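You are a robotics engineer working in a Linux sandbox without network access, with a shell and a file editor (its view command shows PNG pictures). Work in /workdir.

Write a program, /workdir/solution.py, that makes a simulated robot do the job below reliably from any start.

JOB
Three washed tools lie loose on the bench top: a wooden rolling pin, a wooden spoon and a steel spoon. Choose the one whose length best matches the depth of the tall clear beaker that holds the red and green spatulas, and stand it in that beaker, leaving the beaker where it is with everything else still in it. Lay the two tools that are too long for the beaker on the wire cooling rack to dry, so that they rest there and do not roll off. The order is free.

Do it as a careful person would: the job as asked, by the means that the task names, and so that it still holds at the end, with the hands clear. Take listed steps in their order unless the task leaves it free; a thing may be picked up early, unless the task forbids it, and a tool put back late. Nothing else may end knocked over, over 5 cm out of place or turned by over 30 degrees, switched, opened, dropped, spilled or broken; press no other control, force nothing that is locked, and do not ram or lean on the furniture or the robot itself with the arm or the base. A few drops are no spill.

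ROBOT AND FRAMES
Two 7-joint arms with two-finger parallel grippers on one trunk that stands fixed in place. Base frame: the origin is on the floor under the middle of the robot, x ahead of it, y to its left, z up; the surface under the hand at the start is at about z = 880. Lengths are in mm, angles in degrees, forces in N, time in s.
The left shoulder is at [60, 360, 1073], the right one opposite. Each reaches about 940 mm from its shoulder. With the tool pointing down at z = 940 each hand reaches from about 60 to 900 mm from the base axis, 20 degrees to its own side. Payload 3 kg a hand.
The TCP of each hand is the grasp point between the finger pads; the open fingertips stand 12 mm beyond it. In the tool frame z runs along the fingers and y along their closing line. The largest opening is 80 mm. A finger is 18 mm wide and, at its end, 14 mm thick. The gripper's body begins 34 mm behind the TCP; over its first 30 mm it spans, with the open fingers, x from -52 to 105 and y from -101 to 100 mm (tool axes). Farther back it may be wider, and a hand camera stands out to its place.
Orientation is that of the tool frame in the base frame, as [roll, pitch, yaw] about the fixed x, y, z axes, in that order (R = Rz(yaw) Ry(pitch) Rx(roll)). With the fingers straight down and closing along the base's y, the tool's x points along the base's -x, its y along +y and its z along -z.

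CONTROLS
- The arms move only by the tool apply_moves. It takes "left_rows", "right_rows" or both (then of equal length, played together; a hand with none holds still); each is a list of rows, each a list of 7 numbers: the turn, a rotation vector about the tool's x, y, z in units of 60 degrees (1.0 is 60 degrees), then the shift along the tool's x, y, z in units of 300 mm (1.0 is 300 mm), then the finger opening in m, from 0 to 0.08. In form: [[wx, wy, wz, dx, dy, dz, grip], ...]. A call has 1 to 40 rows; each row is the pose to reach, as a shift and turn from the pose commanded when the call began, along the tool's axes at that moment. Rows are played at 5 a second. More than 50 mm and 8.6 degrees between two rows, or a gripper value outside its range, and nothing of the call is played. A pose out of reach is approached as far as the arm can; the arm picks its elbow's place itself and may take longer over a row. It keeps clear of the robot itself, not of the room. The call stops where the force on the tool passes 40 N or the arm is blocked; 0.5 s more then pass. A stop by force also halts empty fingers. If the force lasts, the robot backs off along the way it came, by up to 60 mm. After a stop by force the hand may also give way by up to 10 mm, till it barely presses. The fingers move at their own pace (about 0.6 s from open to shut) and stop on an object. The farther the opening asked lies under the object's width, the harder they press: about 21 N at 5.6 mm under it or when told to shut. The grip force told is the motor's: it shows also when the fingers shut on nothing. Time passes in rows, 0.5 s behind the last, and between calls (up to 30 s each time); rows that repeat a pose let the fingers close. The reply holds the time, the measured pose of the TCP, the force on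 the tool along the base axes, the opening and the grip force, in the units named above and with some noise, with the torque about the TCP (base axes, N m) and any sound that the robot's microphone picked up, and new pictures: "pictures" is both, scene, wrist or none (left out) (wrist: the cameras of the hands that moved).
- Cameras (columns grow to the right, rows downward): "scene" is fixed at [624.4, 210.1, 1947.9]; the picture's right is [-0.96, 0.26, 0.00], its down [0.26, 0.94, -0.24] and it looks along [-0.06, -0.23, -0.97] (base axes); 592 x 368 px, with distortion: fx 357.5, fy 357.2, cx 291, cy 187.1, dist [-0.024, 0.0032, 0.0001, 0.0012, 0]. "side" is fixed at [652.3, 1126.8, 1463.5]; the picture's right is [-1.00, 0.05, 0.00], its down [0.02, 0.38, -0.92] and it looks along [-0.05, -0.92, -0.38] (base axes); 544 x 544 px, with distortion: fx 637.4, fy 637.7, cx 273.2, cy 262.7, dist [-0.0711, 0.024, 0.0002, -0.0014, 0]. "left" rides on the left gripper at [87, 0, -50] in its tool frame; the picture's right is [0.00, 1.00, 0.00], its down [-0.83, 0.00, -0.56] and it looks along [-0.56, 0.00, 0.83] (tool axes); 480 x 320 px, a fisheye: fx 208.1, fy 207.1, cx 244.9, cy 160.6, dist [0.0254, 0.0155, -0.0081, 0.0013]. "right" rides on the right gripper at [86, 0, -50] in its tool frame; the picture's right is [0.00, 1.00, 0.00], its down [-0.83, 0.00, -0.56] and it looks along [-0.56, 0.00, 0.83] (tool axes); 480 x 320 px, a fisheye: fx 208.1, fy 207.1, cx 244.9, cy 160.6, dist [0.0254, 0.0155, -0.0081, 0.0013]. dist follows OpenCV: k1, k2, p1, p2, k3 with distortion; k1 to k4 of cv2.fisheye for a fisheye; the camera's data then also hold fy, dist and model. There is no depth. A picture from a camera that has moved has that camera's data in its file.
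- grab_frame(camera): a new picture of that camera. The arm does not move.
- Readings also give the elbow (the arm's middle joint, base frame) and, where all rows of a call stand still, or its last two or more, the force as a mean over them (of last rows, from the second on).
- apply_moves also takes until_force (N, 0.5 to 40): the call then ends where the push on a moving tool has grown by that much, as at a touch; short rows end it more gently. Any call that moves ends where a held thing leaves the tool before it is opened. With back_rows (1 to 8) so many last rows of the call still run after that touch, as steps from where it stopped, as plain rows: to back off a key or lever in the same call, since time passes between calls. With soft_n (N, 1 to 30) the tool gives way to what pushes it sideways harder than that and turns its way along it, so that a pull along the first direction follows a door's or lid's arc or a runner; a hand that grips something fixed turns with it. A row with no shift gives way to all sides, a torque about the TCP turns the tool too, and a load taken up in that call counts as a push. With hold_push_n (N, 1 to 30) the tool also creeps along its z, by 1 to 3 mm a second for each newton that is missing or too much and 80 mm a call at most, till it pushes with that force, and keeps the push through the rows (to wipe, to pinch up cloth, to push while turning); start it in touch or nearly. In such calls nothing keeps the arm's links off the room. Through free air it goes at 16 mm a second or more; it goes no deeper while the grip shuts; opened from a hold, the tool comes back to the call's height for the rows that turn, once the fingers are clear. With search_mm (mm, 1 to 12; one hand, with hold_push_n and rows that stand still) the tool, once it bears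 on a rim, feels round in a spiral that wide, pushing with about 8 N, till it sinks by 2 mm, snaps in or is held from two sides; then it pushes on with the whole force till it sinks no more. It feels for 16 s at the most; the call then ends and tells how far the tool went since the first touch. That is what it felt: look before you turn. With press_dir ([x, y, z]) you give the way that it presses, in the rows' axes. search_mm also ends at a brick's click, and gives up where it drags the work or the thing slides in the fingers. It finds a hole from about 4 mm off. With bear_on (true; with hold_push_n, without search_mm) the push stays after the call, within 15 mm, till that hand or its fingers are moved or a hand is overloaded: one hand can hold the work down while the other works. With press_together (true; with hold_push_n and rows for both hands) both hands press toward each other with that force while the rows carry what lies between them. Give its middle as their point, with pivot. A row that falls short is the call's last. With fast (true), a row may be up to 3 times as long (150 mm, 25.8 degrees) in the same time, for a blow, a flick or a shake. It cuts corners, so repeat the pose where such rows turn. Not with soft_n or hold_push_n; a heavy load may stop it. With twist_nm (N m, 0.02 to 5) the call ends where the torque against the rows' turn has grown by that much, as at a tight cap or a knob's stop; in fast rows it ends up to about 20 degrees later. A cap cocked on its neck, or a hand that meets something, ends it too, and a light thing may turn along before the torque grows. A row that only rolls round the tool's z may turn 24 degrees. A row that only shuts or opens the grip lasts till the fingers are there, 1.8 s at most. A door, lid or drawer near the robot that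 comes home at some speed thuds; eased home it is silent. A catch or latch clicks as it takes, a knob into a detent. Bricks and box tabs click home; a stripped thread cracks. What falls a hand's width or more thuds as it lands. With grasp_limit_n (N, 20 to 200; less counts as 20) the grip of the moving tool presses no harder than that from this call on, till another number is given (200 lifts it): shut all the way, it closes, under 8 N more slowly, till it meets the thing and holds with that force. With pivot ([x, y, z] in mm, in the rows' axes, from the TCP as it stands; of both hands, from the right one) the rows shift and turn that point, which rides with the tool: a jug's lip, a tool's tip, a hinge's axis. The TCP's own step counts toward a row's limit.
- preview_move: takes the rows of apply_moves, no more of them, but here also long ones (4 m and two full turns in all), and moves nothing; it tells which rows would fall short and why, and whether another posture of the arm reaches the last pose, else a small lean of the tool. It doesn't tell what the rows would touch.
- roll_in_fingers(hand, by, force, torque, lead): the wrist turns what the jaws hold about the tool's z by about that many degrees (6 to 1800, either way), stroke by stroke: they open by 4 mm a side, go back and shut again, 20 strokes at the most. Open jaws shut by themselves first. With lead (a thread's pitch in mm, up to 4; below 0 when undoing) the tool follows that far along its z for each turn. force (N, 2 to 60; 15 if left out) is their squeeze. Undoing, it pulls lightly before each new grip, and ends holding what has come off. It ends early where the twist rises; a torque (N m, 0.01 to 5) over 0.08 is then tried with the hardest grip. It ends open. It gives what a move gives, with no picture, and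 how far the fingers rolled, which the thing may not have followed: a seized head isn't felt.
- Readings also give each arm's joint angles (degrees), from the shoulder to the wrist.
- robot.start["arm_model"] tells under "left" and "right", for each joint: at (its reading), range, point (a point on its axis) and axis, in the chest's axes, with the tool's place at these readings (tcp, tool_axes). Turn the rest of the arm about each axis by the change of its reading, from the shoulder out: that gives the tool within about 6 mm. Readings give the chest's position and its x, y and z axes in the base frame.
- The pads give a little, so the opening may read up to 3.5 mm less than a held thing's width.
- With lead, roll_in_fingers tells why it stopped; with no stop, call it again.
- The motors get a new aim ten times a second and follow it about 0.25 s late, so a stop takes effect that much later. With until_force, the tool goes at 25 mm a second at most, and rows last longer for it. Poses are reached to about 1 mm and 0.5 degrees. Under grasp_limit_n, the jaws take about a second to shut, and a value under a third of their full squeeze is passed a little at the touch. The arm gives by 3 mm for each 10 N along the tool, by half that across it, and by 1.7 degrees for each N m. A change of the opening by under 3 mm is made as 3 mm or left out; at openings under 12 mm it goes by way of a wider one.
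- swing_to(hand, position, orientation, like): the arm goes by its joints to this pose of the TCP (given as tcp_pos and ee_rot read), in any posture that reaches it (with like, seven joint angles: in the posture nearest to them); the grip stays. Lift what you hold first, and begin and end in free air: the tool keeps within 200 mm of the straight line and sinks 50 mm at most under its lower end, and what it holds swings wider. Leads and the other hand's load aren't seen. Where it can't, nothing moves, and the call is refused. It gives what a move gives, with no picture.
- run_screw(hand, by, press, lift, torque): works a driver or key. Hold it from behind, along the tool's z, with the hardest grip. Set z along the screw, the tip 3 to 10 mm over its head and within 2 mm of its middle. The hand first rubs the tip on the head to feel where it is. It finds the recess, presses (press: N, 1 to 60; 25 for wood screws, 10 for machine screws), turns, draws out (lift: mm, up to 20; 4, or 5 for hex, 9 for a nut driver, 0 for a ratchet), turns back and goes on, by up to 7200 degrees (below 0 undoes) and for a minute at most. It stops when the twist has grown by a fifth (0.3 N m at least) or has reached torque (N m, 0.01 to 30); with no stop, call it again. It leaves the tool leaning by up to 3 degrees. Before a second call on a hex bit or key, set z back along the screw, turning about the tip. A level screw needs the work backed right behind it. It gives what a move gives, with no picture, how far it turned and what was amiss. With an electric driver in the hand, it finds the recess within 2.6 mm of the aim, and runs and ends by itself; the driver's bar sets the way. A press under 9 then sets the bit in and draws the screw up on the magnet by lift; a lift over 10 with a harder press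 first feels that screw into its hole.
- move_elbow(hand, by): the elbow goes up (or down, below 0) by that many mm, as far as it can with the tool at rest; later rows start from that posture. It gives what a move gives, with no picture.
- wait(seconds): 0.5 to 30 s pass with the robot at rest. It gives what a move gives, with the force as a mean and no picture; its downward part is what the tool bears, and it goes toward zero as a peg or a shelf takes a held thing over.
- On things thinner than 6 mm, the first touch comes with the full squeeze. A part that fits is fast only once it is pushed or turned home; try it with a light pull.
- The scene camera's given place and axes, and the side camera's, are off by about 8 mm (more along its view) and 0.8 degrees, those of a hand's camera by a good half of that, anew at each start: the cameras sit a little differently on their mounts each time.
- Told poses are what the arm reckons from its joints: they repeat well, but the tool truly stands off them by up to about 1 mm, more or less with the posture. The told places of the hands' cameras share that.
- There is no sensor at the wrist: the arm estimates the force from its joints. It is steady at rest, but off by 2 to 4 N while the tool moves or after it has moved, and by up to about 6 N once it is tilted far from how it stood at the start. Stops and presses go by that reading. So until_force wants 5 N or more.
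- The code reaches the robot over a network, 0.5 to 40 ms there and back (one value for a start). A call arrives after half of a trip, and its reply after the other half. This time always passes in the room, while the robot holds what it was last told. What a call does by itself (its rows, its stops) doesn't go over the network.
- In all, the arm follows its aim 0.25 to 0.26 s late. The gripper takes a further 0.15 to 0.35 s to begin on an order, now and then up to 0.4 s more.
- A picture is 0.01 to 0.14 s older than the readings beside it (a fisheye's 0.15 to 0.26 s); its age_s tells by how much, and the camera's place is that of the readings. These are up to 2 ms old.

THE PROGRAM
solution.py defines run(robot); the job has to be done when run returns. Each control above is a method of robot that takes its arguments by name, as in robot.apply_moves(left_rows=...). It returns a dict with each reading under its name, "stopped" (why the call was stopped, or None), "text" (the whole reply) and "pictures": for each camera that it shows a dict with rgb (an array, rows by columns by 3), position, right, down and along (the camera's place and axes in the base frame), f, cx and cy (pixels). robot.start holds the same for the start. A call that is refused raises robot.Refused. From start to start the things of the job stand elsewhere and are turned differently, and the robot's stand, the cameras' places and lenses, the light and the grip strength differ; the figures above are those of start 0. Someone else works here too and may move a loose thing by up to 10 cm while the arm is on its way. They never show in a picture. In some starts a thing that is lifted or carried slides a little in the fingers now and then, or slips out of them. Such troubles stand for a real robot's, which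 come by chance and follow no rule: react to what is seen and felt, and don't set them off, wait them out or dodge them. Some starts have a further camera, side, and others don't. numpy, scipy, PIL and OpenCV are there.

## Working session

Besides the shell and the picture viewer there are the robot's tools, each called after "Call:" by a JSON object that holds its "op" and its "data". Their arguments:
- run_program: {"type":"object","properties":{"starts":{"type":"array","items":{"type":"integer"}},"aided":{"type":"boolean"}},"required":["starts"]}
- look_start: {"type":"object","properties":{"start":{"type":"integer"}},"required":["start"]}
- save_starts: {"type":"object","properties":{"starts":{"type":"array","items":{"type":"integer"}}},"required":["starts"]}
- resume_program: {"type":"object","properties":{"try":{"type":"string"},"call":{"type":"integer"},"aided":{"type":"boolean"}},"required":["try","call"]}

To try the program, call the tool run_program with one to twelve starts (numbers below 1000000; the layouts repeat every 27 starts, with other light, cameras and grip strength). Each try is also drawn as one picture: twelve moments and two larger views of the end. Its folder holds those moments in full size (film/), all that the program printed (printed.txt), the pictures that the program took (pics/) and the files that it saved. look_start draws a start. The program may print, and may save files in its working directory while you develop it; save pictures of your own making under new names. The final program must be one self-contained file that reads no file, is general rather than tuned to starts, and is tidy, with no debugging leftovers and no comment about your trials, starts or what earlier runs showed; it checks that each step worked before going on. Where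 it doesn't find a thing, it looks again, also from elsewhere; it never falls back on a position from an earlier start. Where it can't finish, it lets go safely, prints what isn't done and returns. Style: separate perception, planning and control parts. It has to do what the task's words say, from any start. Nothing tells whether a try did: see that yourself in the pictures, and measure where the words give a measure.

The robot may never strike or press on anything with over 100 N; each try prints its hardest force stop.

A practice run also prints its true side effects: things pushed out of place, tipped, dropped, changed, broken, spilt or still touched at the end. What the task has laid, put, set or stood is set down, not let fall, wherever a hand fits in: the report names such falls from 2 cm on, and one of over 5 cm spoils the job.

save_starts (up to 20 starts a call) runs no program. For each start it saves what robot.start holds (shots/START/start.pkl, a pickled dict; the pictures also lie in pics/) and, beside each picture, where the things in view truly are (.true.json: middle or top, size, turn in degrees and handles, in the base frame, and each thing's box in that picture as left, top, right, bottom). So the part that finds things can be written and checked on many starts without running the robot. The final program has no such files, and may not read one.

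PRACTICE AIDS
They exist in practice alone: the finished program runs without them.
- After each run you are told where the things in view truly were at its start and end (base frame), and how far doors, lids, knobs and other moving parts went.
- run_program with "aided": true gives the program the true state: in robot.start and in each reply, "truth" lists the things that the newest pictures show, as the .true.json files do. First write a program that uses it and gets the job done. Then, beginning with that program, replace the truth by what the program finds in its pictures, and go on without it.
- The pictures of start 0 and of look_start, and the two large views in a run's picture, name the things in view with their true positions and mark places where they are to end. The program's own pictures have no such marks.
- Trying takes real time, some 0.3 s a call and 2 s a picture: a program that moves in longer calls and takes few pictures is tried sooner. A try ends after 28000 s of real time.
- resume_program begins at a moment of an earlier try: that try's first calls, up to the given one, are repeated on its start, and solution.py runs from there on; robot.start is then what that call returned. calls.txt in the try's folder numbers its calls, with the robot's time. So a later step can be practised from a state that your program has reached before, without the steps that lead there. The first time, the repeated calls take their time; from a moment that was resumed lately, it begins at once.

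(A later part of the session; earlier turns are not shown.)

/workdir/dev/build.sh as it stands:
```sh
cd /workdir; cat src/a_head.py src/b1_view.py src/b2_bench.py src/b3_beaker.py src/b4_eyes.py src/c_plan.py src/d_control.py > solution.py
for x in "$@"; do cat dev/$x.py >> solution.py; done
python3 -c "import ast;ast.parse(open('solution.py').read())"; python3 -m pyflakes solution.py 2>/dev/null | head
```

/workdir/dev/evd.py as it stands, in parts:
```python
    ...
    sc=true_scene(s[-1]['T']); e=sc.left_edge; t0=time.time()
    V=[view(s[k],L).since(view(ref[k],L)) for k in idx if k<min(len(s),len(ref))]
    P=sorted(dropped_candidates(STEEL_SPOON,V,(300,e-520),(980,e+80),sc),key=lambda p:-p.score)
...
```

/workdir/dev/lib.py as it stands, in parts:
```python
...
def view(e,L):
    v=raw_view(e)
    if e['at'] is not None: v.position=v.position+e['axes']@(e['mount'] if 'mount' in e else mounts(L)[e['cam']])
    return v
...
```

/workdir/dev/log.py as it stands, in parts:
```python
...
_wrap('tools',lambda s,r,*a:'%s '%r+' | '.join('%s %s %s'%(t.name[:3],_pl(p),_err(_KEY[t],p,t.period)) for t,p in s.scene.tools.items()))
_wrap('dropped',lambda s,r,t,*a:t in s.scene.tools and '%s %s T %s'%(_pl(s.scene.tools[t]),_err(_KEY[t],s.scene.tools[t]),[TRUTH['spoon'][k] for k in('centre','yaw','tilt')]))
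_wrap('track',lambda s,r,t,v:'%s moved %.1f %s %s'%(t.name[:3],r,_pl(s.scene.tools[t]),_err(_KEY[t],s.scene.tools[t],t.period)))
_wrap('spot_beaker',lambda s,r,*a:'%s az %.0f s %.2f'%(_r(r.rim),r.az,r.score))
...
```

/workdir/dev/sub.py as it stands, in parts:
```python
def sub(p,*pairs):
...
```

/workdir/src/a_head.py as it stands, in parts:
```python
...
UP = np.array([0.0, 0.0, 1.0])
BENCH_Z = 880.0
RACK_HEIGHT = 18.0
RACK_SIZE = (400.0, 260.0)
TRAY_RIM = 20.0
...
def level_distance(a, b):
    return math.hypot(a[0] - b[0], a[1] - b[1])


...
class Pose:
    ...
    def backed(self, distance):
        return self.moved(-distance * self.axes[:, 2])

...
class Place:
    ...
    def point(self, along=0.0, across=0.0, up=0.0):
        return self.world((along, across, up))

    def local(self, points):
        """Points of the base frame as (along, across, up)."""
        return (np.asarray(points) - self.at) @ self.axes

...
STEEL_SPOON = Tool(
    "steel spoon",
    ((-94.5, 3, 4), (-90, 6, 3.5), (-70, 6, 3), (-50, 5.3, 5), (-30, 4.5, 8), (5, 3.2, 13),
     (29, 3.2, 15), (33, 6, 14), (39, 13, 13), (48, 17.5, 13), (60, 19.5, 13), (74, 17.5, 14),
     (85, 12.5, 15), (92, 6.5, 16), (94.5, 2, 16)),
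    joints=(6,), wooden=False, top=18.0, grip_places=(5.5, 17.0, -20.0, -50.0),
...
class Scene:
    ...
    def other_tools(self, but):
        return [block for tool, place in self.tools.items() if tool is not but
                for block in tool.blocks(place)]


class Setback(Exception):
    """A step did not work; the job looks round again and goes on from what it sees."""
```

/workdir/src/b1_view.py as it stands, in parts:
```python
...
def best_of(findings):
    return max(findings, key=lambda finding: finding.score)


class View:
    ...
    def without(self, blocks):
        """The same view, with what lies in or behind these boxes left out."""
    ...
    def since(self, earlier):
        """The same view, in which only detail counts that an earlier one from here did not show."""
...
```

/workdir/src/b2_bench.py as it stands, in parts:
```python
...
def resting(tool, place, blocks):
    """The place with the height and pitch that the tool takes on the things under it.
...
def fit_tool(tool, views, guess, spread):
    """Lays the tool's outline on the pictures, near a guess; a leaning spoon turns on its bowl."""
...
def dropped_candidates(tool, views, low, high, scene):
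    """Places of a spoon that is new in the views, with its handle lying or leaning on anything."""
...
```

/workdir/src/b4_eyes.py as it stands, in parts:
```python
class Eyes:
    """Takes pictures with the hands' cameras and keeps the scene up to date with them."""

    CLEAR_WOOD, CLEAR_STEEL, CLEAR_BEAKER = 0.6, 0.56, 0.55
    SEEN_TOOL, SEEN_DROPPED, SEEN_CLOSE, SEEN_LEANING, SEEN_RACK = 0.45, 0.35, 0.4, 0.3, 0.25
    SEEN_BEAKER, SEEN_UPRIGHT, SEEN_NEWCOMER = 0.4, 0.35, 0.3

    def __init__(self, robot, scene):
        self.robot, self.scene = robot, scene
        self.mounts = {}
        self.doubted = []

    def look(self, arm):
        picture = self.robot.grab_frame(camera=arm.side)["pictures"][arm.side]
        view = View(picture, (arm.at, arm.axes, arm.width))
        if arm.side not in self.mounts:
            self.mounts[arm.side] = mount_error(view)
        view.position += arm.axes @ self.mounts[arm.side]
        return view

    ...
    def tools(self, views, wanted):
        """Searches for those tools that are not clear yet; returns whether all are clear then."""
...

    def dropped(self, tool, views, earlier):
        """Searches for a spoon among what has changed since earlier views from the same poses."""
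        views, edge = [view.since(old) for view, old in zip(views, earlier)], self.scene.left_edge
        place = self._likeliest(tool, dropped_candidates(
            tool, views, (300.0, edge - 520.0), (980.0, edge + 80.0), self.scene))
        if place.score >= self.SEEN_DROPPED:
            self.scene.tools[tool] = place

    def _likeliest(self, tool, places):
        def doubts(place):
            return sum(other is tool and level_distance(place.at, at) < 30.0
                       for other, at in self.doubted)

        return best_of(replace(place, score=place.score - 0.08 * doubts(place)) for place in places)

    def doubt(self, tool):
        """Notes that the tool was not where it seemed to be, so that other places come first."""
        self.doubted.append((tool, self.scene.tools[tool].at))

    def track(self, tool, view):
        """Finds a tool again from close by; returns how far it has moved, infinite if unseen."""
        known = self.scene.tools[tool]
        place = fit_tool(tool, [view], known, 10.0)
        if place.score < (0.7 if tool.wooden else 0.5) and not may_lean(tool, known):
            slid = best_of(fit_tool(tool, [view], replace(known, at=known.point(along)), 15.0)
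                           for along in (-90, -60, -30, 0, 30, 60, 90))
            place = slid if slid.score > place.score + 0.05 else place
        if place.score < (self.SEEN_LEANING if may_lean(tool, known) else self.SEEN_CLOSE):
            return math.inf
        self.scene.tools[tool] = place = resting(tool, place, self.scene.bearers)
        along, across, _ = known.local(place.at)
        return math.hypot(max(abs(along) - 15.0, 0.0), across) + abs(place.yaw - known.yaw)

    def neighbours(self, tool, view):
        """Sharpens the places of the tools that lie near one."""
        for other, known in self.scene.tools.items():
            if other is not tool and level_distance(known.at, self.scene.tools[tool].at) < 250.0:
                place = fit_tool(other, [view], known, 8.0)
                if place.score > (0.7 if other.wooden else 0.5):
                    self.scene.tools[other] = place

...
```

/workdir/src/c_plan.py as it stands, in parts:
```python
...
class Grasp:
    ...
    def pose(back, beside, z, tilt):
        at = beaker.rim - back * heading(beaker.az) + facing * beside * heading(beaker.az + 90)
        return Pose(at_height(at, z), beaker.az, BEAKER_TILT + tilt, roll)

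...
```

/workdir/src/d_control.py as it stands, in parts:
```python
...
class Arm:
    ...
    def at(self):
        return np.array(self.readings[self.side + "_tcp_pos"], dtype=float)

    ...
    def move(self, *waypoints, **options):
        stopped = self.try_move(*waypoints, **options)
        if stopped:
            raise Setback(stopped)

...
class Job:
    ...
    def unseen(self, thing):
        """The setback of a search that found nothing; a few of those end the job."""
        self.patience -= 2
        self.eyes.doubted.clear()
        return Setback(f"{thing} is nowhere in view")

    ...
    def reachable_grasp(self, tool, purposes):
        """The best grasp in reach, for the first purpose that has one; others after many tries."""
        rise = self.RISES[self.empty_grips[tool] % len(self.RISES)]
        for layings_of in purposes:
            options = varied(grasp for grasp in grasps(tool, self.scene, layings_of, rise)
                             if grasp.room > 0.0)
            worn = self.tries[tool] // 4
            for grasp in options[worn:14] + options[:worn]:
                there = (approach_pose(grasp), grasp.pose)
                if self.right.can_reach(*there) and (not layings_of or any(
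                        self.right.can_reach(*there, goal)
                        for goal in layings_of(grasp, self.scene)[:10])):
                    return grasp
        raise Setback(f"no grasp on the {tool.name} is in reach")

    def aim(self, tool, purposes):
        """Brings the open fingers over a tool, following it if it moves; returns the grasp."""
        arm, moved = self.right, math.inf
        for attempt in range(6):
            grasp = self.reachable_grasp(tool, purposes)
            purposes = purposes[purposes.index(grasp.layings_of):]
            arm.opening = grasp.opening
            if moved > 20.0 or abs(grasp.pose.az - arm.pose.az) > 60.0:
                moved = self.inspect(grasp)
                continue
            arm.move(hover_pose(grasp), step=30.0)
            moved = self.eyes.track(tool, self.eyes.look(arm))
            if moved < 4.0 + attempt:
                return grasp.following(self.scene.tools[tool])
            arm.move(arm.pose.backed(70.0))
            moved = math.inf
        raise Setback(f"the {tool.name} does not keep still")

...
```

```bash
cd /workdir; cp -r src /tmp/src_018; python3 - <<'E'
import sys; sys.path.insert(0,'dev')
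from sub import sub
sub('src/a_head.py',("BENCH_Z = 880.0\n","BENCH_Z = 880.0\nBENCH_FRONT = 215.0\n"))
sub('src/b4_eyes.py',
 ("SEEN_TOOL, SEEN_DROPPED, SEEN_CLOSE, SEEN_LEANING, SEEN_RACK","SEEN_TOOL, SEEN_DROPPED, SEEN_CLOSE, SEEN_RAISED, SEEN_RACK"),
 (("    def dropped(self","    def doubt(self"),'''    def dropped(self, tool, views, earlier):
        """Searches for a spoon among what has changed since earlier views from the same poses."""
        others, edge = self.scene.other_tools(tool), self.scene.left_edge
        views = [view.since(old).without(others) for view, old in zip(views, earlier)]
        place = self._likeliest(tool, dropped_candidates(
            tool, views, (300.0, edge - 520.0), (980.0, edge + 80.0), self.scene))
        known = self.scene.tools.get(tool)
        if place.score >= (known.score - 0.1 if known else self.SEEN_DROPPED):
            self.scene.tools[tool] = place

    def _likeliest(self, tool, places):
        """The best of the places; one that is in doubt, or on the bench's edge, counts for less."""
        def doubts(place):
            return 2 * (place.at[0] < BENCH_FRONT) + sum(
                other is tool and level_distance(place.at, at) < 30.0 for other, at in self.doubted)

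        return best_of(replace(place, score=place.score - 0.08 * doubts(place)) for place in places)

'''),
 (("    def track(self","    def neighbours"),'''    def track(self, tool, view, slack=15.0):
        """Finds a tool again from close by; returns how far it has moved, infinite if unseen.

        A shift along the tool counts only beyond the slack.
        """
        known = self.scene.tools[tool]
        raised = not tool.wooden and known.at[2] > BENCH_Z + 3.0
        place = fit_tool(tool, [view], known, 10.0)
        if place.score < (0.7 if tool.wooden else 0.5) and not raised:
            slid = best_of(fit_tool(tool, [view], replace(known, at=known.point(along)), 15.0)
                           for along in (-90, -60, -30, 0, 30, 60, 90))
            place = slid if slid.score > place.score + 0.05 else place
        if place.score < (self.SEEN_RAISED if raised else self.SEEN_CLOSE):
            return math.inf
        self.scene.tools[tool] = place = resting(tool, place, self.scene.bearers)
        along, across, _ = known.local(place.at)
        return math.hypot(max(abs(along) - slack, 0.0), across) + abs(place.yaw - known.yaw)

'''))
sub('src/d_control.py',
 ('''        raise Setback(f"no grasp on the {tool.name} is in reach")''','''        self.eyes.doubt(tool)
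        raise Setback(f"no grasp on the {tool.name} is in reach")'''),
 ("arm, moved = self.right, math.inf\n","arm, moved, slack = self.right, math.inf, 15.0\n"),
 ("moved = self.eyes.track(tool, self.eyes.look(arm))","moved = self.eyes.track(tool, self.eyes.look(arm), slack)"),
 ('''            arm.move(arm.pose.backed(70.0))
            moved = math.inf
''','''            arm.move(arm.pose.backed(70.0))
            moved, slack = math.inf, slack + 35.0
'''))
sub('dev/log.py',("[TRUTH['spoon'][k] for k in('centre','yaw','tilt')]","TRUTH and [TRUTH['spoon'][k] for k in('centre','yaw','tilt')]"),("lambda s,r,t,v:'%s moved","lambda s,r,t,*v:'%s moved"))
sub('dev/evd.py',("view(s[k],L).since(view(ref[k],L)) for","view(s[k],L).since(view(ref[k],L)).without(sc.other_tools(STEEL_SPOON)) for"))
E
sh dev/build.sh log; awk 'length>100' src/*.py; head -20 dev/lib.py; timeout 560 python3 dev/evd.py 012 '016_*' '017_*' '018_*'
```

```text
import glob as _g,sys as _s,pickle,time
_s.path.insert(0,'/workdir/dev')
for _f in sorted(_g.glob('/workdir/src/[abc]*.py')): exec(compile(open(_f).read(),_f,'exec'))
from data import load_run,pic
from mont import montage
def start_view(st,side):
    R=Rotation.from_euler('xyz',st[side+'_ee_rot'],degrees=True).as_matrix()
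    return View(st['pictures'][side],(np.array(st[side+'_tcp_pos']),R,st[side+'_width']))
def raw_view(e): return View(pic(e),(e['at'],e['axes'],e['width']) if e['at'] is not None else None)
NAMES={'rolling pin':ROLLING_PIN,'wooden spoon':WOODEN_SPOON,'spoon':STEEL_SPOON}
KEY={v:k for k,v in NAMES.items()}
def true_place(t): return Place(np.array([*t.get('centre',t.get('top'))[:2],t.get('foot_top_z',[880])[0]]),t['yaw'])
def perr(p,t,period=360):
    l=true_place(t).local(p.at); return np.round([l[0],l[1],wrap(p.yaw-t['yaw'],period)],1)
_M={}
def mounts(L):
    d=L[0]['run']
    if d not in _M:
        _M[d]={}
        for side in('left','right'):
016_start12 tilt 24 z 937.0 | 0.55 [-6, -2, 3] p-24 z938 | 0.38 [3, -2, 0] p-21 z934 6.3s
016_start13 tilt 11 z 902.0 | 0.53 [9, 0, 0] p-11 z903 | 0.39 [-3, 0, -1] p-11 z903 6.2s
       inspect 0.59 [2, 3, 0] p-11 z903
       aim 0.67 [5, 2, 0] p-11 z903
016_start13 tilt 31 z 920.0 | 0.51 [3, -1, -1] p-23 z919 | 0.34 [4, 0, -1] p-23 z920 6.9s
       inspect 0.45 [0, 2, 0] p-23 z919
       aim 0.46 [-2, 3, 0] p-18 z912
016_start13 tilt 11 z 902.0 | 0.48 [10, 0, 1] p-11 z903 | 0.34 [4, 1, 2] p-12 z905 5.2s
       inspect 0.58 [2, 2, 0] p-12 z905
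       aim 0.53 [2, 4, -4] p-12 z905
016_start13 tilt 30 z 926.0 | 0.51 [3, 0, 0] p-27 z924 | 0.33 [4, 0, 0] p-27 z923 3.8s
       inspect 0.45 [0, 2, 0] p-31 z928
       aim 0.39 [1, -4, 6] p-30 z927
016_start13 tilt 23 z 910.0 | 0.41 [8, 4, 4] p-13 z907 | 0.30 [-42, 2, -5] p-12 z907 3.8s
       inspect 0.59 [-2, 3, 4] p-14 z907
       aim 0.60 [-2, 3, 2] p-12 z905
017_start12 tilt 10 z 907.0 | 0.51 [-2, 3, 0] p0 z907 | 0.35 [-7, 9, -4] p-23 z937 6.8s
017_start16 tilt 10 z 899.0 | 0.53 [3, 6, -2] p-8 z899 | 0.39 [0, 7, -1] p-9 z901 6.8s
       inspect 0.70 [2, 0, 0] p0 z889
       aim 0.68 [-1, -1, 0] p-9 z901
017_start16 tilt 11 z 901.0 | 0.50 [6, 4, 2] p-10 z902 | 0.35 [6, 4, 1] p-10 z902 6.7s
       inspect 0.62 [-1, 0, 0] p-11 z903
       aim 0.65 [1, -1, 0] p-11 z903
017_start16 tilt 12 z 902.0 | 0.48 [-5, 4, 1] p-12 z905 | 0.41 [-5, 4, 1] p-12 z905 6.5s
017_start19 tilt 17 z 899.0 | 0.46 [4, -3, 1] p0 z889 | 0.38 [6, -4, 173] p0 z889 6.6s
       inspect 0.61 [2, 0, 0] p0 z889
       aim 0.58 [0, 0, 1] p-9 z901
017_start19 tilt 14 z 902.0 | 0.47 [2, -1, 2] p-11 z903 | 0.38 [2, -2, 2] p-11 z903 6.7s
       inspect 0.59 [2, 1, 1] p-15 z909
       aim 0.61 [0, 1, 2] p-11 z903
017_start19 tilt 29 z 920.0 | 0.45 [4, 0, 1] p-21 z917 | 0.35 [4, 0, 2] p-23 z918 7.1s
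017_start21 tilt 9 z 899.0 | 0.53 [6, 1, 1] p-5 z896 | 0.37 [7, 0, 173] p0 z889 5.8s
       inspect 0.68 [3, 0, 0] p0 z889
       aim 0.68 [1, 0, 1] p0 z889
017_start21 tilt 18 z 898.0 | 0.40 [2, -2, -1] p-8 z900 | 0.31 [-7, 4, 179] p2 z905 3.7s
       inspect 0.45 [3, 1, -2] p-8 z900
       aim 0.45 [1, 1, -1] p-8 z900
018_start12 tilt 5 z 909.0 | 0.40 [4, -1, 0] p-3 z911 | 0.35 [6, -1, -1] p-3 z911 6.2s
       inspect 0.37 [-2, 2, -2] p-3 z911
       inspect 0.40 [1, 2, -1] p-3 z911
018_start12 tilt 18 z 910.0 | 0.39 [-2, -2, 0] p-3 z911 | 0.38 [21, 6, 10] p7 z901 3.9s
       inspect 0.29 [0, -10, 9] p-3 z911
       aim 0.28 [-6, -1, 5] p-3 z911
018_start22 tilt 11 z 902.0 | 0.49 [-8, 1, 0] p-12 z905 | 0.39 [-8, 1, 0] p-12 z905 6.5s
       inspect 0.59 [2, 1, 0] p-12 z905
       aim 0.65 [3, 1, 0] p-12 z905
018_start22 tilt 16 z 901.0 | 0.49 [-2, 0, 1] p-10 z902 | 0.37 [-13, -1, 1] p-11 z904 3.9s
       inspect 0.59 [1, 0, -1] p-9 z901
       aim 0.61 [3, 0, 0] p-9 z902
018_start22 tilt 29 z 920.0 | 0.46 [-6, 0, 1] p-21 z917 | 0.38 [-4, 0, 2] p-22 z918 7.0s
       inspect 0.51 [-2, -1, 2] p-23 z919
       aim 0.49 [-4, 1, 1] p-14 z907
018_start23 tilt 17 z 898.0 | 0.48 [-1, 1, -1] p-8 z900 | 0.37 [-1, 1, -1] p-8 z900 6.9s
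       inspect 0.54 [1, 0, -1] p-8 z900
       aim 0.64 [2, -2, -1] p-8 z900
018_start23 tilt 10 z 901.0 | 0.42 [1, -1, -1] p-10 z902 | 0.33 [1, -1, -1] p-10 z902 6.8s
       inspect 0.64 [0, -1, -1] p-10 z902
       aim 0.67 [2, -1, 0] p-10 z902
018_start23 tilt 3 z 905.0 | 0.40 [6, -5, 2] p-17 z930 | 0.34 [-17, -17, 169] p-36 z960 5.5s
       inspect 0.35 [6, -5, 2] p-17 z930
       aim 0.35 [6, -5, 2] p-17 z930
```

Call:
{"op": "run_program", "data": {"starts": [40,41,42,43,44,45,46,48,49,50,51,52], "aided": true}}

```text
start 40: the program ran to its end; ended at 218 s after 147 calls; force stops 0; side effects: none; picture: runs/019_start40/film.png
truly, at the start (base frame, mm): spoon middle [546.0, -194.0, 889.0], turned -93.0 degrees; beaker top [890.0, 203.0, 884.0], turned -90.0 degrees; rolling pin middle [386.0, -473.0, 908.0], turned -158.0 degrees; rack top [814.0, -233.0, 898.0], turned -89.0 degrees; wooden spoon middle [380.0, -194.0, 888.0], turned 64.0 degrees; raw croissant middle [476.0, 114.0, 907.0]; raw croissant middle [686.0, 98.0, 908.0]; raw croissant middle [573.0, 221.0, 908.0]; raw croissant middle [410.0, 245.0, 909.0]; large baking tray middle [486.0, 239.0, 893.0], turned 1.0 degrees; stiff baking liner middle [486.0, 239.0, 882.0], turned 1.0 degrees; raw croissant middle [503.0, 360.0, 907.0]; raw croissant middle [664.0, 364.0, 911.0]
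truly, at the end (base frame, mm): spoon middle [868.0, 182.0, 977.0], turned 38.0 degrees; beaker top [890.0, 203.0, 884.0], turned -90.0 degrees; rolling pin middle [823.0, -233.0, 926.0], turned -88.0 degrees; rack top [814.0, -233.0, 898.0], turned -89.0 degrees; wooden spoon middle [729.0, -234.0, 906.0], turned 91.0 degrees; cooling rack middle [814.0, -233.0, 889.0], turned -89.0 degrees; raw croissant middle [573.0, 221.0, 908.0]; raw croissant middle [476.0, 114.0, 907.0]; raw croissant middle [503.0, 360.0, 907.0]; large baking tray middle [486.0, 239.0, 893.0], turned 1.0 degrees; raw croissant middle [410.0, 245.0, 909.0]; stiff baking liner middle [486.0, 239.0, 882.0], turned 1.0 degrees; raw croissant middle [664.0, 364.0, 911.0]; raw croissant middle [686.0, 98.0, 908.0]; spatula middle [866.0, 235.0, 1008.0], turned -60.0 degrees
truly, parts that move: oven temperature dial turns from 0 (shut) to 260 (open) degrees: 0 at the start, 0 to 0 on the way, 0 at the end
time 218.3

start 41: the program ran to its end; ended at 205 s after 144 calls; force stops 0; side effects: none; picture: runs/019_start41/film.png
truly, at the start (base frame, mm): spoon middle [286.0, -113.0, 889.0], turned -58.0 degrees; beaker top [890.0, 253.0, 884.0], turned -90.0 degrees; rolling pin middle [455.0, -353.0, 908.0], turned -90.0 degrees; rack top [739.0, -321.0, 898.0], turned 4.0 degrees; wooden spoon middle [400.0, -113.0, 888.0], turned -90.0 degrees; raw croissant middle [686.0, 148.0, 908.0]; raw croissant middle [476.0, 164.0, 907.0]; raw croissant middle [573.0, 271.0, 908.0]; spatula middle [911.0, 220.0, 1008.0], turned 122.0 degrees; spatula middle [866.0, 285.0, 1008.0], turned -60.0 degrees; tool beaker middle [890.0, 253.0, 966.0], turned -90.0 degrees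; bowl scraper middle [891.0, 252.0, 938.0], turned 32.0 degrees; cooling rack middle [739.0, -321.0, 889.0], turned 4.0 degrees; large baking tray middle [487.0, 289.0, 893.0], turned 1.0 degrees; stiff baking liner middle [487.0, 289.0, 882.0], turned 1.0 degrees; raw croissant middle [410.0, 294.0, 909.0]
truly, at the end (base frame, mm): spoon middle [866.0, 245.0, 976.0], turned -5.0 degrees; beaker top [890.0, 253.0, 884.0], turned -90.0 degrees; rolling pin middle [740.0, -336.0, 926.0], turned -176.0 degrees; rack top [739.0, -320.0, 898.0], turned 4.0 degrees; wooden spoon middle [730.0, -246.0, 906.0], turned 4.0 degrees; cooling rack middle [739.0, -320.0, 889.0], turned 4.0 degrees; raw croissant middle [573.0, 271.0, 908.0]; raw croissant middle [503.0, 410.0, 907.0]; raw croissant middle [476.0, 164.0, 907.0]; large baking tray middle [487.0, 289.0, 893.0], turned 1.0 degrees; raw croissant middle [410.0, 294.0, 909.0]; stiff baking liner middle [487.0, 289.0, 882.0], turned 1.0 degrees; raw croissant middle [665.0, 414.0, 911.0]; raw croissant middle [686.0, 148.0, 908.0]; spatula middle [866.0, 284.0, 1008.0], turned -59.0 degrees
truly, parts that move: oven temperature dial turns from 0 (shut) to 260 (open) degrees: 0 at the start, 0 to 0 on the way, 0 at the end
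time 205.0

start 42: the program ran to its end; ended at 207 s after 143 calls; force stops 0; side effects: none; picture: runs/019_start42/film.png
truly, at the start (base frame, mm): spoon middle [532.0, -11.0, 889.0], turned -40.0 degrees; beaker top [890.0, 353.0, 884.0], turned -90.0 degrees; rolling pin middle [421.0, -314.0, 908.0], turned -15.0 degrees; rack top [790.0, -70.0, 898.0], turned -90.0 degrees; wooden spoon middle [371.0, -66.0, 888.0], turned -77.0 degrees; raw croissant middle [686.0, 248.0, 908.0]; raw croissant middle [476.0, 264.0, 907.0]; raw croissant middle [573.0, 371.0, 908.0]; large baking tray middle [487.0, 389.0, 893.0], turned 1.0 degrees; stiff baking liner middle [487.0, 389.0, 882.0], turned 1.0 degrees; raw croissant middle [410.0, 394.0, 909.0]; spatula middle [866.0, 385.0, 1008.0], turned -60.0 degrees; raw croissant middle [503.0, 510.0, 907.0]; raw croissant middle [665.0, 514.0, 911.0]; spatula middle [911.0, 320.0, 1008.0], turned 122.0 degrees; tool beaker middle [890.0, 353.0, 966.0], turned -90.0 degrees
truly, at the end (base frame, mm): spoon middle [867.0, 332.0, 977.0], turned 41.0 degrees; beaker top [890.0, 353.0, 884.0], turned -90.0 degrees; rolling pin middle [799.0, -65.0, 926.0], turned 90.0 degrees; rack top [790.0, -70.0, 898.0], turned -90.0 degrees; wooden spoon middle [701.0, -69.0, 906.0], turned -90.0 degrees; cooling rack middle [790.0, -70.0, 889.0], turned -90.0 degrees; raw croissant middle [573.0, 371.0, 908.0]; raw croissant middle [476.0, 264.0, 907.0]; raw croissant middle [503.0, 510.0, 907.0]; large baking tray middle [487.0, 389.0, 893.0], turned 1.0 degrees; raw croissant middle [410.0, 394.0, 909.0]; stiff baking liner middle [487.0, 389.0, 882.0], turned 1.0 degrees; raw croissant middle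 [665.0, 514.0, 911.0]; raw croissant middle [686.0, 248.0, 908.0]; spatula middle [866.0, 385.0, 1008.0], turned -60.0 degrees
truly, parts that move: oven temperature dial turns from 0 (shut) to 260 (open) degrees: 0 at the start, 0 to 0 on the way, 0 at the end
time 206.5

start 43: the program ran to its end; ended at 286 s after 177 calls; force stops 0; side effects: none; picture: runs/019_start43/film.png
truly, at the start (base frame, mm): spoon middle [450.0, 5.0, 889.0], turned -90.0 degrees; beaker top [890.0, 303.0, 884.0], turned -90.0 degrees; rolling pin middle [455.0, -303.0, 908.0], turned -90.0 degrees; rack top [679.0, -294.0, 898.0], turned -73.0 degrees; wooden spoon middle [258.0, -177.0, 888.0], turned 102.0 degrees; cooling rack middle [679.0, -294.0, 889.0], turned -73.0 degrees; raw croissant middle [476.0, 214.0, 907.0]; raw croissant middle [410.0, 345.0, 909.0]; large baking tray middle [486.0, 339.0, 893.0], turned 1.0 degrees; stiff baking liner middle [486.0, 339.0, 882.0], turned 1.0 degrees; raw croissant middle [573.0, 321.0, 908.0]
truly, at the end (base frame, mm): spoon middle [865.0, 292.0, 976.0], turned 0.0 degrees; beaker top [890.0, 303.0, 884.0], turned -90.0 degrees; rolling pin middle [687.0, -286.0, 926.0], turned -73.0 degrees; rack top [679.0, -294.0, 898.0], turned -73.0 degrees; wooden spoon middle [594.0, -314.0, 906.0], turned 107.0 degrees; cooling rack middle [679.0, -294.0, 889.0], turned -73.0 degrees; raw croissant middle [573.0, 321.0, 908.0]; raw croissant middle [503.0, 460.0, 907.0]; raw croissant middle [476.0, 214.0, 907.0]; large baking tray middle [486.0, 339.0, 893.0], turned 1.0 degrees; raw croissant middle [410.0, 345.0, 909.0]; stiff baking liner middle [486.0, 339.0, 882.0], turned 1.0 degrees; raw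 croissant middle [664.0, 464.0, 911.0]; raw croissant middle [686.0, 198.0, 908.0]; spatula middle [866.0, 335.0, 1008.0], turned -60.0 degrees
truly, parts that move: oven temperature dial turns from 0 (shut) to 260 (open) degrees: 0 at the start, 0 to 0 on the way, 0 at the end
Setback: the steel spoon is not where it seemed to be
time 286.2

start 44: the program ran to its end; ended at 312 s after 197 calls; force stops 0; side effects: none; picture: runs/019_start44/film.png
truly, at the start (base frame, mm): spoon middle [311.0, 53.0, 889.0], turned 11.0 degrees; beaker top [890.0, 303.0, 884.0], turned -90.0 degrees; rolling pin middle [523.0, -403.0, 908.0], turned 175.0 degrees; rack top [839.0, -133.0, 898.0], turned -92.0 degrees; wooden spoon middle [388.0, -180.0, 888.0], turned -21.0 degrees; raw croissant middle [686.0, 198.0, 908.0]; raw croissant middle [476.0, 214.0, 907.0]; raw croissant middle [573.0, 321.0, 908.0]; large baking tray middle [486.0, 339.0, 893.0], turned 1.0 degrees; stiff baking liner middle [486.0, 339.0, 882.0], turned 1.0 degrees; spatula middle [911.0, 270.0, 1008.0], turned 122.0 degrees; spatula middle [866.0, 335.0, 1008.0], turned -60.0 degrees; raw croissant middle [410.0, 345.0, 909.0]; tool beaker middle [890.0, 303.0, 966.0], turned -90.0 degrees; bowl scraper middle [891.0, 302.0, 938.0], turned 32.0 degrees; cooling rack middle [839.0, -133.0, 889.0], turned -92.0 degrees
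truly, at the end (base frame, mm): spoon middle [866.0, 303.0, 975.0], turned -33.0 degrees; beaker top [890.0, 303.0, 884.0], turned -90.0 degrees; rolling pin middle [854.0, -132.0, 926.0], turned -92.0 degrees; rack top [839.0, -133.0, 898.0], turned -92.0 degrees; wooden spoon middle [763.0, -132.0, 906.0], turned -92.0 degrees; raw croissant middle [573.0, 321.0, 908.0]; cooling rack middle [839.0, -133.0, 889.0], turned -92.0 degrees; raw croissant middle [476.0, 214.0, 907.0]; raw croissant middle [503.0, 460.0, 907.0]; large baking tray middle [486.0, 339.0, 893.0], turned 1.0 degrees; raw croissant middle [410.0, 345.0, 909.0]; stiff baking liner middle [486.0, 339.0, 882.0], turned 1.0 degrees; raw croissant middle [664.0, 464.0, 911.0]; raw croissant middle [686.0, 198.0, 908.0]; spatula middle [866.0, 335.0, 1008.0], turned -60.0 degrees
truly, parts that move: oven temperature dial turns from 0 (shut) to 260 (open) degrees: 0 at the start, 0 to 0 on the way, 0 at the end
time 311.9

start 45: the program ran to its end; ended at 328 s after 234 calls; force stops 0; side effects: none; picture: runs/019_start45/film.png
truly, at the start (base frame, mm): spoon middle [526.0, -3.0, 889.0], turned 48.0 degrees; beaker top [890.0, 303.0, 884.0], turned -90.0 degrees; rolling pin middle [510.0, -336.0, 908.0], turned -89.0 degrees; rack top [755.0, -312.0, 898.0], turned 89.0 degrees; wooden spoon middle [295.0, -210.0, 888.0], turned -85.0 degrees; raw croissant middle [476.0, 214.0, 907.0]; raw croissant middle [686.0, 198.0, 908.0]; cooling rack middle [755.0, -312.0, 889.0], turned 89.0 degrees; raw croissant middle [573.0, 321.0, 908.0]; large baking tray middle [486.0, 339.0, 893.0], turned 1.0 degrees; stiff baking liner middle [486.0, 339.0, 882.0],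 turned 1.0 degrees; raw croissant middle [410.0, 345.0, 909.0]; oven glove middle [662.0, -779.0, 1394.0], turned -90.0 degrees; spatula middle [866.0, 335.0, 1008.0], turned -60.0 degrees; spatula middle [911.0, 270.0, 1008.0], turned 122.0 degrees
truly, at the end (base frame, mm): spoon middle [863.0, 290.0, 977.0], turned 6.0 degrees; beaker top [890.0, 303.0, 884.0], turned -90.0 degrees; rolling pin middle [760.0, -310.0, 926.0], turned -91.0 degrees; rack top [754.0, -312.0, 898.0], turned 89.0 degrees; wooden spoon middle [663.0, -313.0, 906.0], turned -91.0 degrees; raw croissant middle [573.0, 321.0, 908.0]; cooling rack middle [754.0, -312.0, 889.0], turned 89.0 degrees; raw croissant middle [503.0, 460.0, 907.0]; raw croissant middle [476.0, 214.0, 907.0]; large baking tray middle [487.0, 339.0, 893.0], turned 1.0 degrees; raw croissant middle [410.0, 345.0, 909.0]; stiff baking liner middle [486.0, 339.0, 882.0], turned 1.0 degrees; raw croissant middle [664.0, 464.0, 911.0]; raw croissant middle [686.0, 198.0, 908.0]; spatula middle [866.0, 335.0, 1008.0], turned -60.0 degrees
Setback: 95.8 hand_over the held thing left the tool
Setback: 271.0 carry the held thing left the tool
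time 328.2

start 46: the program ran to its end; ended at 335 s after 207 calls; force stops 0; side effects: none; picture: runs/019_start46/film.png
truly, at the start (base frame, mm): spoon middle [287.0, -28.0, 889.0], turned 54.0 degrees; beaker top [890.0, 353.0, 884.0], turned -90.0 degrees; rolling pin middle [366.0, -288.0, 908.0], turned -179.0 degrees; rack top [850.0, -112.0, 898.0], turned 93.0 degrees; wooden spoon middle [472.0, -5.0, 888.0], turned 104.0 degrees; raw croissant middle [476.0, 264.0, 907.0]; raw croissant middle [686.0, 248.0, 908.0]; raw croissant middle [573.0, 371.0, 908.0]; large baking tray middle [486.0, 389.0, 893.0], turned 1.0 degrees; stiff baking liner middle [486.0, 389.0, 882.0], turned 1.0 degrees; raw croissant middle [410.0, 395.0, 909.0]; cooling rack middle [850.0, -112.0, 889.0], turned 93.0 degrees; spatula middle [866.0, 385.0, 1008.0], turned -60.0 degrees; spatula middle [911.0, 320.0, 1008.0], turned 122.0 degrees; raw croissant middle [503.0, 510.0, 907.0]; tool beaker middle [890.0, 353.0, 966.0], turned -90.0 degrees
truly, at the end (base frame, mm): spoon middle [867.0, 334.0, 977.0], turned 45.0 degrees; beaker top [890.0, 353.0, 884.0], turned -90.0 degrees; rolling pin middle [864.0, -104.0, 926.0], turned -87.0 degrees; rack top [850.0, -112.0, 898.0], turned 93.0 degrees; wooden spoon middle [771.0, -110.0, 906.0], turned 93.0 degrees; cooling rack middle [850.0, -112.0, 889.0], turned 93.0 degrees; raw croissant middle [573.0, 371.0, 908.0]; mouldy bun middle [924.0, -401.0, 898.0]; raw croissant middle [476.0, 264.0, 907.0]; raw croissant middle [503.0, 510.0, 907.0]; large baking tray middle [486.0, 389.0, 893.0], turned 1.0 degrees; raw croissant middle [410.0, 395.0, 909.0]; stiff baking liner middle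 [486.0, 389.0, 882.0], turned 1.0 degrees; raw croissant middle [664.0, 514.0, 911.0]; raw croissant middle [686.0, 248.0, 908.0]; spatula middle [866.0, 385.0, 1008.0], turned -60.0 degrees
truly, parts that move: oven temperature dial turns from 0 (shut) to 260 (open) degrees: 0 at the start, 0 to 0 on the way, 0 at the end
time 334.9

start 48: the program ran to its end; ended at 210 s after 142 calls; force stops 0; side effects: none; picture: runs/019_start48/film.png
truly, at the start (base frame, mm): spoon middle [449.0, -54.0, 889.0], turned -118.0 degrees; beaker top [890.0, 253.0, 884.0], turned -90.0 degrees; rolling pin middle [462.0, -392.0, 908.0], turned 85.0 degrees; rack top [794.0, -233.0, 898.0], turned 110.0 degrees; wooden spoon middle [284.0, -163.0, 888.0], turned -102.0 degrees; raw croissant middle [476.0, 164.0, 907.0]; raw croissant middle [410.0, 295.0, 909.0]; large baking tray middle [486.0, 289.0, 893.0], turned 1.0 degrees; stiff baking liner middle [486.0, 289.0, 882.0], turned 1.0 degrees; raw croissant middle [573.0, 271.0, 908.0]; cooling rack middle [794.0, -233.0, 889.0], turned 110.0 degrees; raw croissant middle [686.0, 148.0, 908.0]
truly, at the end (base frame, mm): spoon middle [866.0, 250.0, 975.0], turned -25.0 degrees; beaker top [890.0, 253.0, 884.0], turned -90.0 degrees; rolling pin middle [802.0, -228.0, 926.0], turned 110.0 degrees; rack top [794.0, -233.0, 898.0], turned 110.0 degrees; wooden spoon middle [712.0, -264.0, 906.0], turned -70.0 degrees; cooling rack middle [794.0, -233.0, 889.0], turned 110.0 degrees; raw croissant middle [573.0, 271.0, 908.0]; raw croissant middle [503.0, 410.0, 907.0]; raw croissant middle [476.0, 164.0, 907.0]; large baking tray middle [486.0, 289.0, 893.0], turned 1.0 degrees; raw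 croissant middle [410.0, 295.0, 909.0]; stiff baking liner middle [486.0, 289.0, 882.0], turned 1.0 degrees; raw croissant middle [664.0, 414.0, 911.0]; raw croissant middle [686.0, 148.0, 908.0]; spatula middle [866.0, 285.0, 1008.0], turned -60.0 degrees
truly, parts that move: oven temperature dial turns from 0 (shut) to 260 (open) degrees: 0 at the start, 0 to 0 on the way, 0 at the end
time 209.6

start 49: the program ran to its end; ended at 270 s after 192 calls; force stops 0; side effects: none; picture: runs/019_start49/film.png
truly, at the start (base frame, mm): spoon middle [550.0, -33.0, 889.0], turned 16.0 degrees; beaker top [890.0, 253.0, 884.0], turned -90.0 degrees; rolling pin middle [545.0, -372.0, 908.0], turned 90.0 degrees; rack top [726.0, -298.0, 898.0], turned -88.0 degrees; wooden spoon middle [370.0, -164.0, 888.0], turned 83.0 degrees; cooling rack middle [726.0, -298.0, 889.0], turned -88.0 degrees; raw croissant middle [476.0, 164.0, 907.0]; raw croissant middle [410.0, 295.0, 909.0]; large baking tray middle [486.0, 289.0, 893.0], turned 1.0 degrees; stiff baking liner middle [486.0, 289.0, 882.0], turned 1.0 degrees; raw croissant middle [573.0, 271.0, 908.0]; raw croissant middle [686.0, 148.0, 908.0]; mouldy bun middle [924.0, -501.0, 898.0]
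truly, at the end (base frame, mm): spoon middle [866.0, 252.0, 975.0], turned -27.0 degrees; beaker top [890.0, 253.0, 884.0], turned -90.0 degrees; rolling pin middle [734.0, -293.0, 926.0], turned 92.0 degrees; rack top [726.0, -298.0, 898.0], turned -88.0 degrees; wooden spoon middle [636.0, -293.0, 906.0], turned 92.0 degrees; cooling rack middle [726.0, -298.0, 889.0], turned -88.0 degrees; raw croissant middle [573.0, 271.0, 908.0]; raw croissant middle [503.0, 410.0, 907.0]; raw croissant middle [476.0, 164.0, 907.0]; large baking tray middle [486.0, 289.0, 893.0], turned 1.0 degrees; raw croissant middle [410.0, 295.0, 909.0]; stiff baking liner middle [486.0, 289.0, 882.0], turned 1.0 degrees; raw croissant middle [664.0, 414.0, 911.0]; raw croissant middle [686.0, 148.0, 908.0]; spatula middle [866.0, 285.0, 1008.0], turned -60.0 degrees
time 270.1

start 50: the program ran to its end; ended at 229 s after 155 calls; force stops 0; side effects: none; picture: runs/019_start50/film.png
truly, at the start (base frame, mm): spoon middle [500.0, 5.0, 889.0], turned -90.0 degrees; beaker top [940.0, 303.0, 884.0], turned -90.0 degrees; rolling pin middle [312.0, -296.0, 908.0], turned -88.0 degrees; rack top [794.0, -115.0, 898.0], turned 155.0 degrees; wooden spoon middle [450.0, -63.0, 888.0], turned -90.0 degrees; raw croissant middle [526.0, 214.0, 907.0]; raw croissant middle [623.0, 321.0, 908.0]; raw croissant middle [460.0, 344.0, 909.0]; large baking tray middle [537.0, 339.0, 893.0], turned 1.0 degrees; stiff baking liner middle [537.0, 339.0, 882.0], turned 1.0 degrees; raw croissant middle [736.0, 198.0, 908.0]; raw croissant middle [553.0, 460.0, 907.0]; raw croissant middle [715.0, 464.0, 911.0]; cooling rack middle [794.0, -115.0, 889.0], turned 155.0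 degrees; spatula middle [916.0, 335.0, 1008.0], turned -60.0 degrees; raw croissant middle [342.0, 488.0, 908.0]
truly, at the end (base frame, mm): spoon middle [920.0, 283.0, 977.0], turned 38.0 degrees; beaker top [940.0, 303.0, 884.0], turned -90.0 degrees; rolling pin middle [791.0, -112.0, 926.0], turned 155.0 degrees; rack top [793.0, -117.0, 898.0], turned 155.0 degrees; wooden spoon middle [748.0, -194.0, 906.0], turned 155.0 degrees; cooling rack middle [793.0, -117.0, 889.0], turned 155.0 degrees; raw croissant middle [623.0, 321.0, 908.0]; raw croissant middle [460.0, 344.0, 909.0]; raw croissant middle [526.0, 214.0, 907.0]; raw croissant middle [553.0, 460.0, 907.0]; large baking tray middle [537.0, 339.0, 893.0], turned 1.0 degrees; stiff baking liner middle [537.0, 339.0, 882.0], turned 1.0 degrees; raw croissant middle [715.0, 464.0, 911.0]; raw croissant middle [736.0, 198.0, 908.0]
time 229.0

start 51: the program ran to its end; ended at 377 s after 280 calls; force stops 0; side effects: none; picture: runs/019_start51/film.png
truly, at the start (base frame, mm): spoon middle [575.0, -135.0, 889.0], turned -92.0 degrees; beaker top [890.0, 253.0, 884.0], turned -90.0 degrees; rolling pin middle [523.0, -454.0, 908.0], turned 168.0 degrees; rack top [790.0, -170.0, 898.0], turned -90.0 degrees; wooden spoon middle [315.0, -141.0, 888.0], turned 122.0 degrees; raw croissant middle [686.0, 148.0, 908.0]; raw croissant middle [573.0, 271.0, 908.0]; spatula middle [866.0, 285.0, 1008.0], turned -60.0 degrees; raw croissant middle [476.0, 164.0, 907.0]; spatula middle [911.0, 220.0, 1008.0], turned 122.0 degrees; tool beaker middle [890.0, 253.0, 966.0], turned -90.0 degrees; bowl scraper middle [891.0, 252.0, 938.0], turned 32.0 degrees; large baking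 tray middle [486.0, 289.0, 893.0], turned 1.0 degrees; stiff baking liner middle [486.0, 289.0, 882.0], turned 1.0 degrees; raw croissant middle [664.0, 414.0, 911.0]; raw croissant middle [410.0, 295.0, 909.0]
truly, at the end (base frame, mm): spoon middle [864.0, 238.0, 977.0], turned 35.0 degrees; beaker top [890.0, 253.0, 884.0], turned -90.0 degrees; rolling pin middle [801.0, -166.0, 926.0], turned -90.0 degrees; rack top [790.0, -170.0, 898.0], turned -90.0 degrees; wooden spoon middle [701.0, -169.0, 906.0], turned 92.0 degrees; cooling rack middle [790.0, -170.0, 889.0], turned -90.0 degrees; raw croissant middle [573.0, 271.0, 908.0]; raw croissant middle [503.0, 410.0, 907.0]; raw croissant middle [476.0, 164.0, 907.0]; large baking tray middle [486.0, 289.0, 893.0], turned 1.0 degrees; raw croissant middle [410.0, 295.0, 909.0]; stiff baking liner middle [486.0, 289.0, 882.0], turned 1.0 degrees; raw croissant middle [664.0, 414.0, 911.0]; raw croissant middle [686.0, 148.0, 908.0]; spatula middle [866.0, 285.0, 1008.0], turned -60.0 degrees
truly, parts that move: oven temperature dial turns from 0 (shut) to 260 (open) degrees: 0 at the start, 0 to 0 on the way, 0 at the end
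Setback: 44.2 hand_over the held thing left the tool
Setback: 80.6 hand_over the held thing left the tool
Setback: stopped (right hand): the held thing left the tool; the commanded pose is now the measured one
Setback: 214.9 carry the held thing left the tool
Setback: 275.8 carry the held thing left the tool
time 376.9

start 52: the program ran to its end; ended at 218 s after 144 calls; force stops 0; side effects: none; picture: runs/019_start52/film.png
truly, at the start (base frame, mm): spoon middle [443.0, 50.0, 889.0], turned -11.0 degrees; beaker top [940.0, 303.0, 884.0], turned -90.0 degrees; rolling pin middle [317.0, -252.0, 908.0], turned -105.0 degrees; rack top [840.0, -120.0, 898.0], turned -90.0 degrees; wooden spoon middle [629.0, -191.0, 888.0], turned -107.0 degrees; raw croissant middle [526.0, 214.0, 907.0]; raw croissant middle [736.0, 198.0, 908.0]; raw croissant middle [623.0, 321.0, 908.0]; large baking tray middle [536.0, 339.0, 893.0], turned 1.0 degrees; stiff baking liner middle [536.0, 339.0, 882.0], turned 1.0 degrees; raw croissant middle [460.0, 345.0, 909.0]; raw croissant middle [553.0, 460.0, 907.0]; spatula middle [916.0, 335.0, 1008.0], turned -60.0 degrees; raw croissant middle [714.0, 464.0, 911.0]; spatula middle [961.0, 270.0, 1008.0], turned 122.0 degrees; tool beaker middle [940.0, 303.0, 966.0], turned -90.0 degrees
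truly, at the end (base frame, mm): spoon middle [919.0, 283.0, 977.0], turned 36.0 degrees; beaker top [940.0, 303.0, 884.0], turned -90.0 degrees; rolling pin middle [852.0, -116.0, 926.0], turned -90.0 degrees; rack top [840.0, -120.0, 898.0], turned -90.0 degrees; wooden spoon middle [753.0, -120.0, 906.0], turned -90.0 degrees; raw croissant middle [623.0, 321.0, 908.0]; cooling rack middle [840.0, -120.0, 889.0], turned -90.0 degrees; raw croissant middle [460.0, 345.0, 909.0]; raw croissant middle [526.0, 214.0, 907.0]; large baking tray middle [536.0, 339.0, 893.0], turned 1.0 degrees; raw croissant middle [553.0, 460.0, 907.0]; stiff baking liner middle [536.0, 339.0, 882.0], turned 1.0 degrees; raw croissant middle [714.0, 464.0, 911.0]; raw croissant middle [736.0, 198.0, 908.0]
truly, parts that move: oven temperature dial turns from 0 (shut) to 260 (open) degrees: 0 at the start, 0 to 0 on the way, 0 at the end
time 218.2
```

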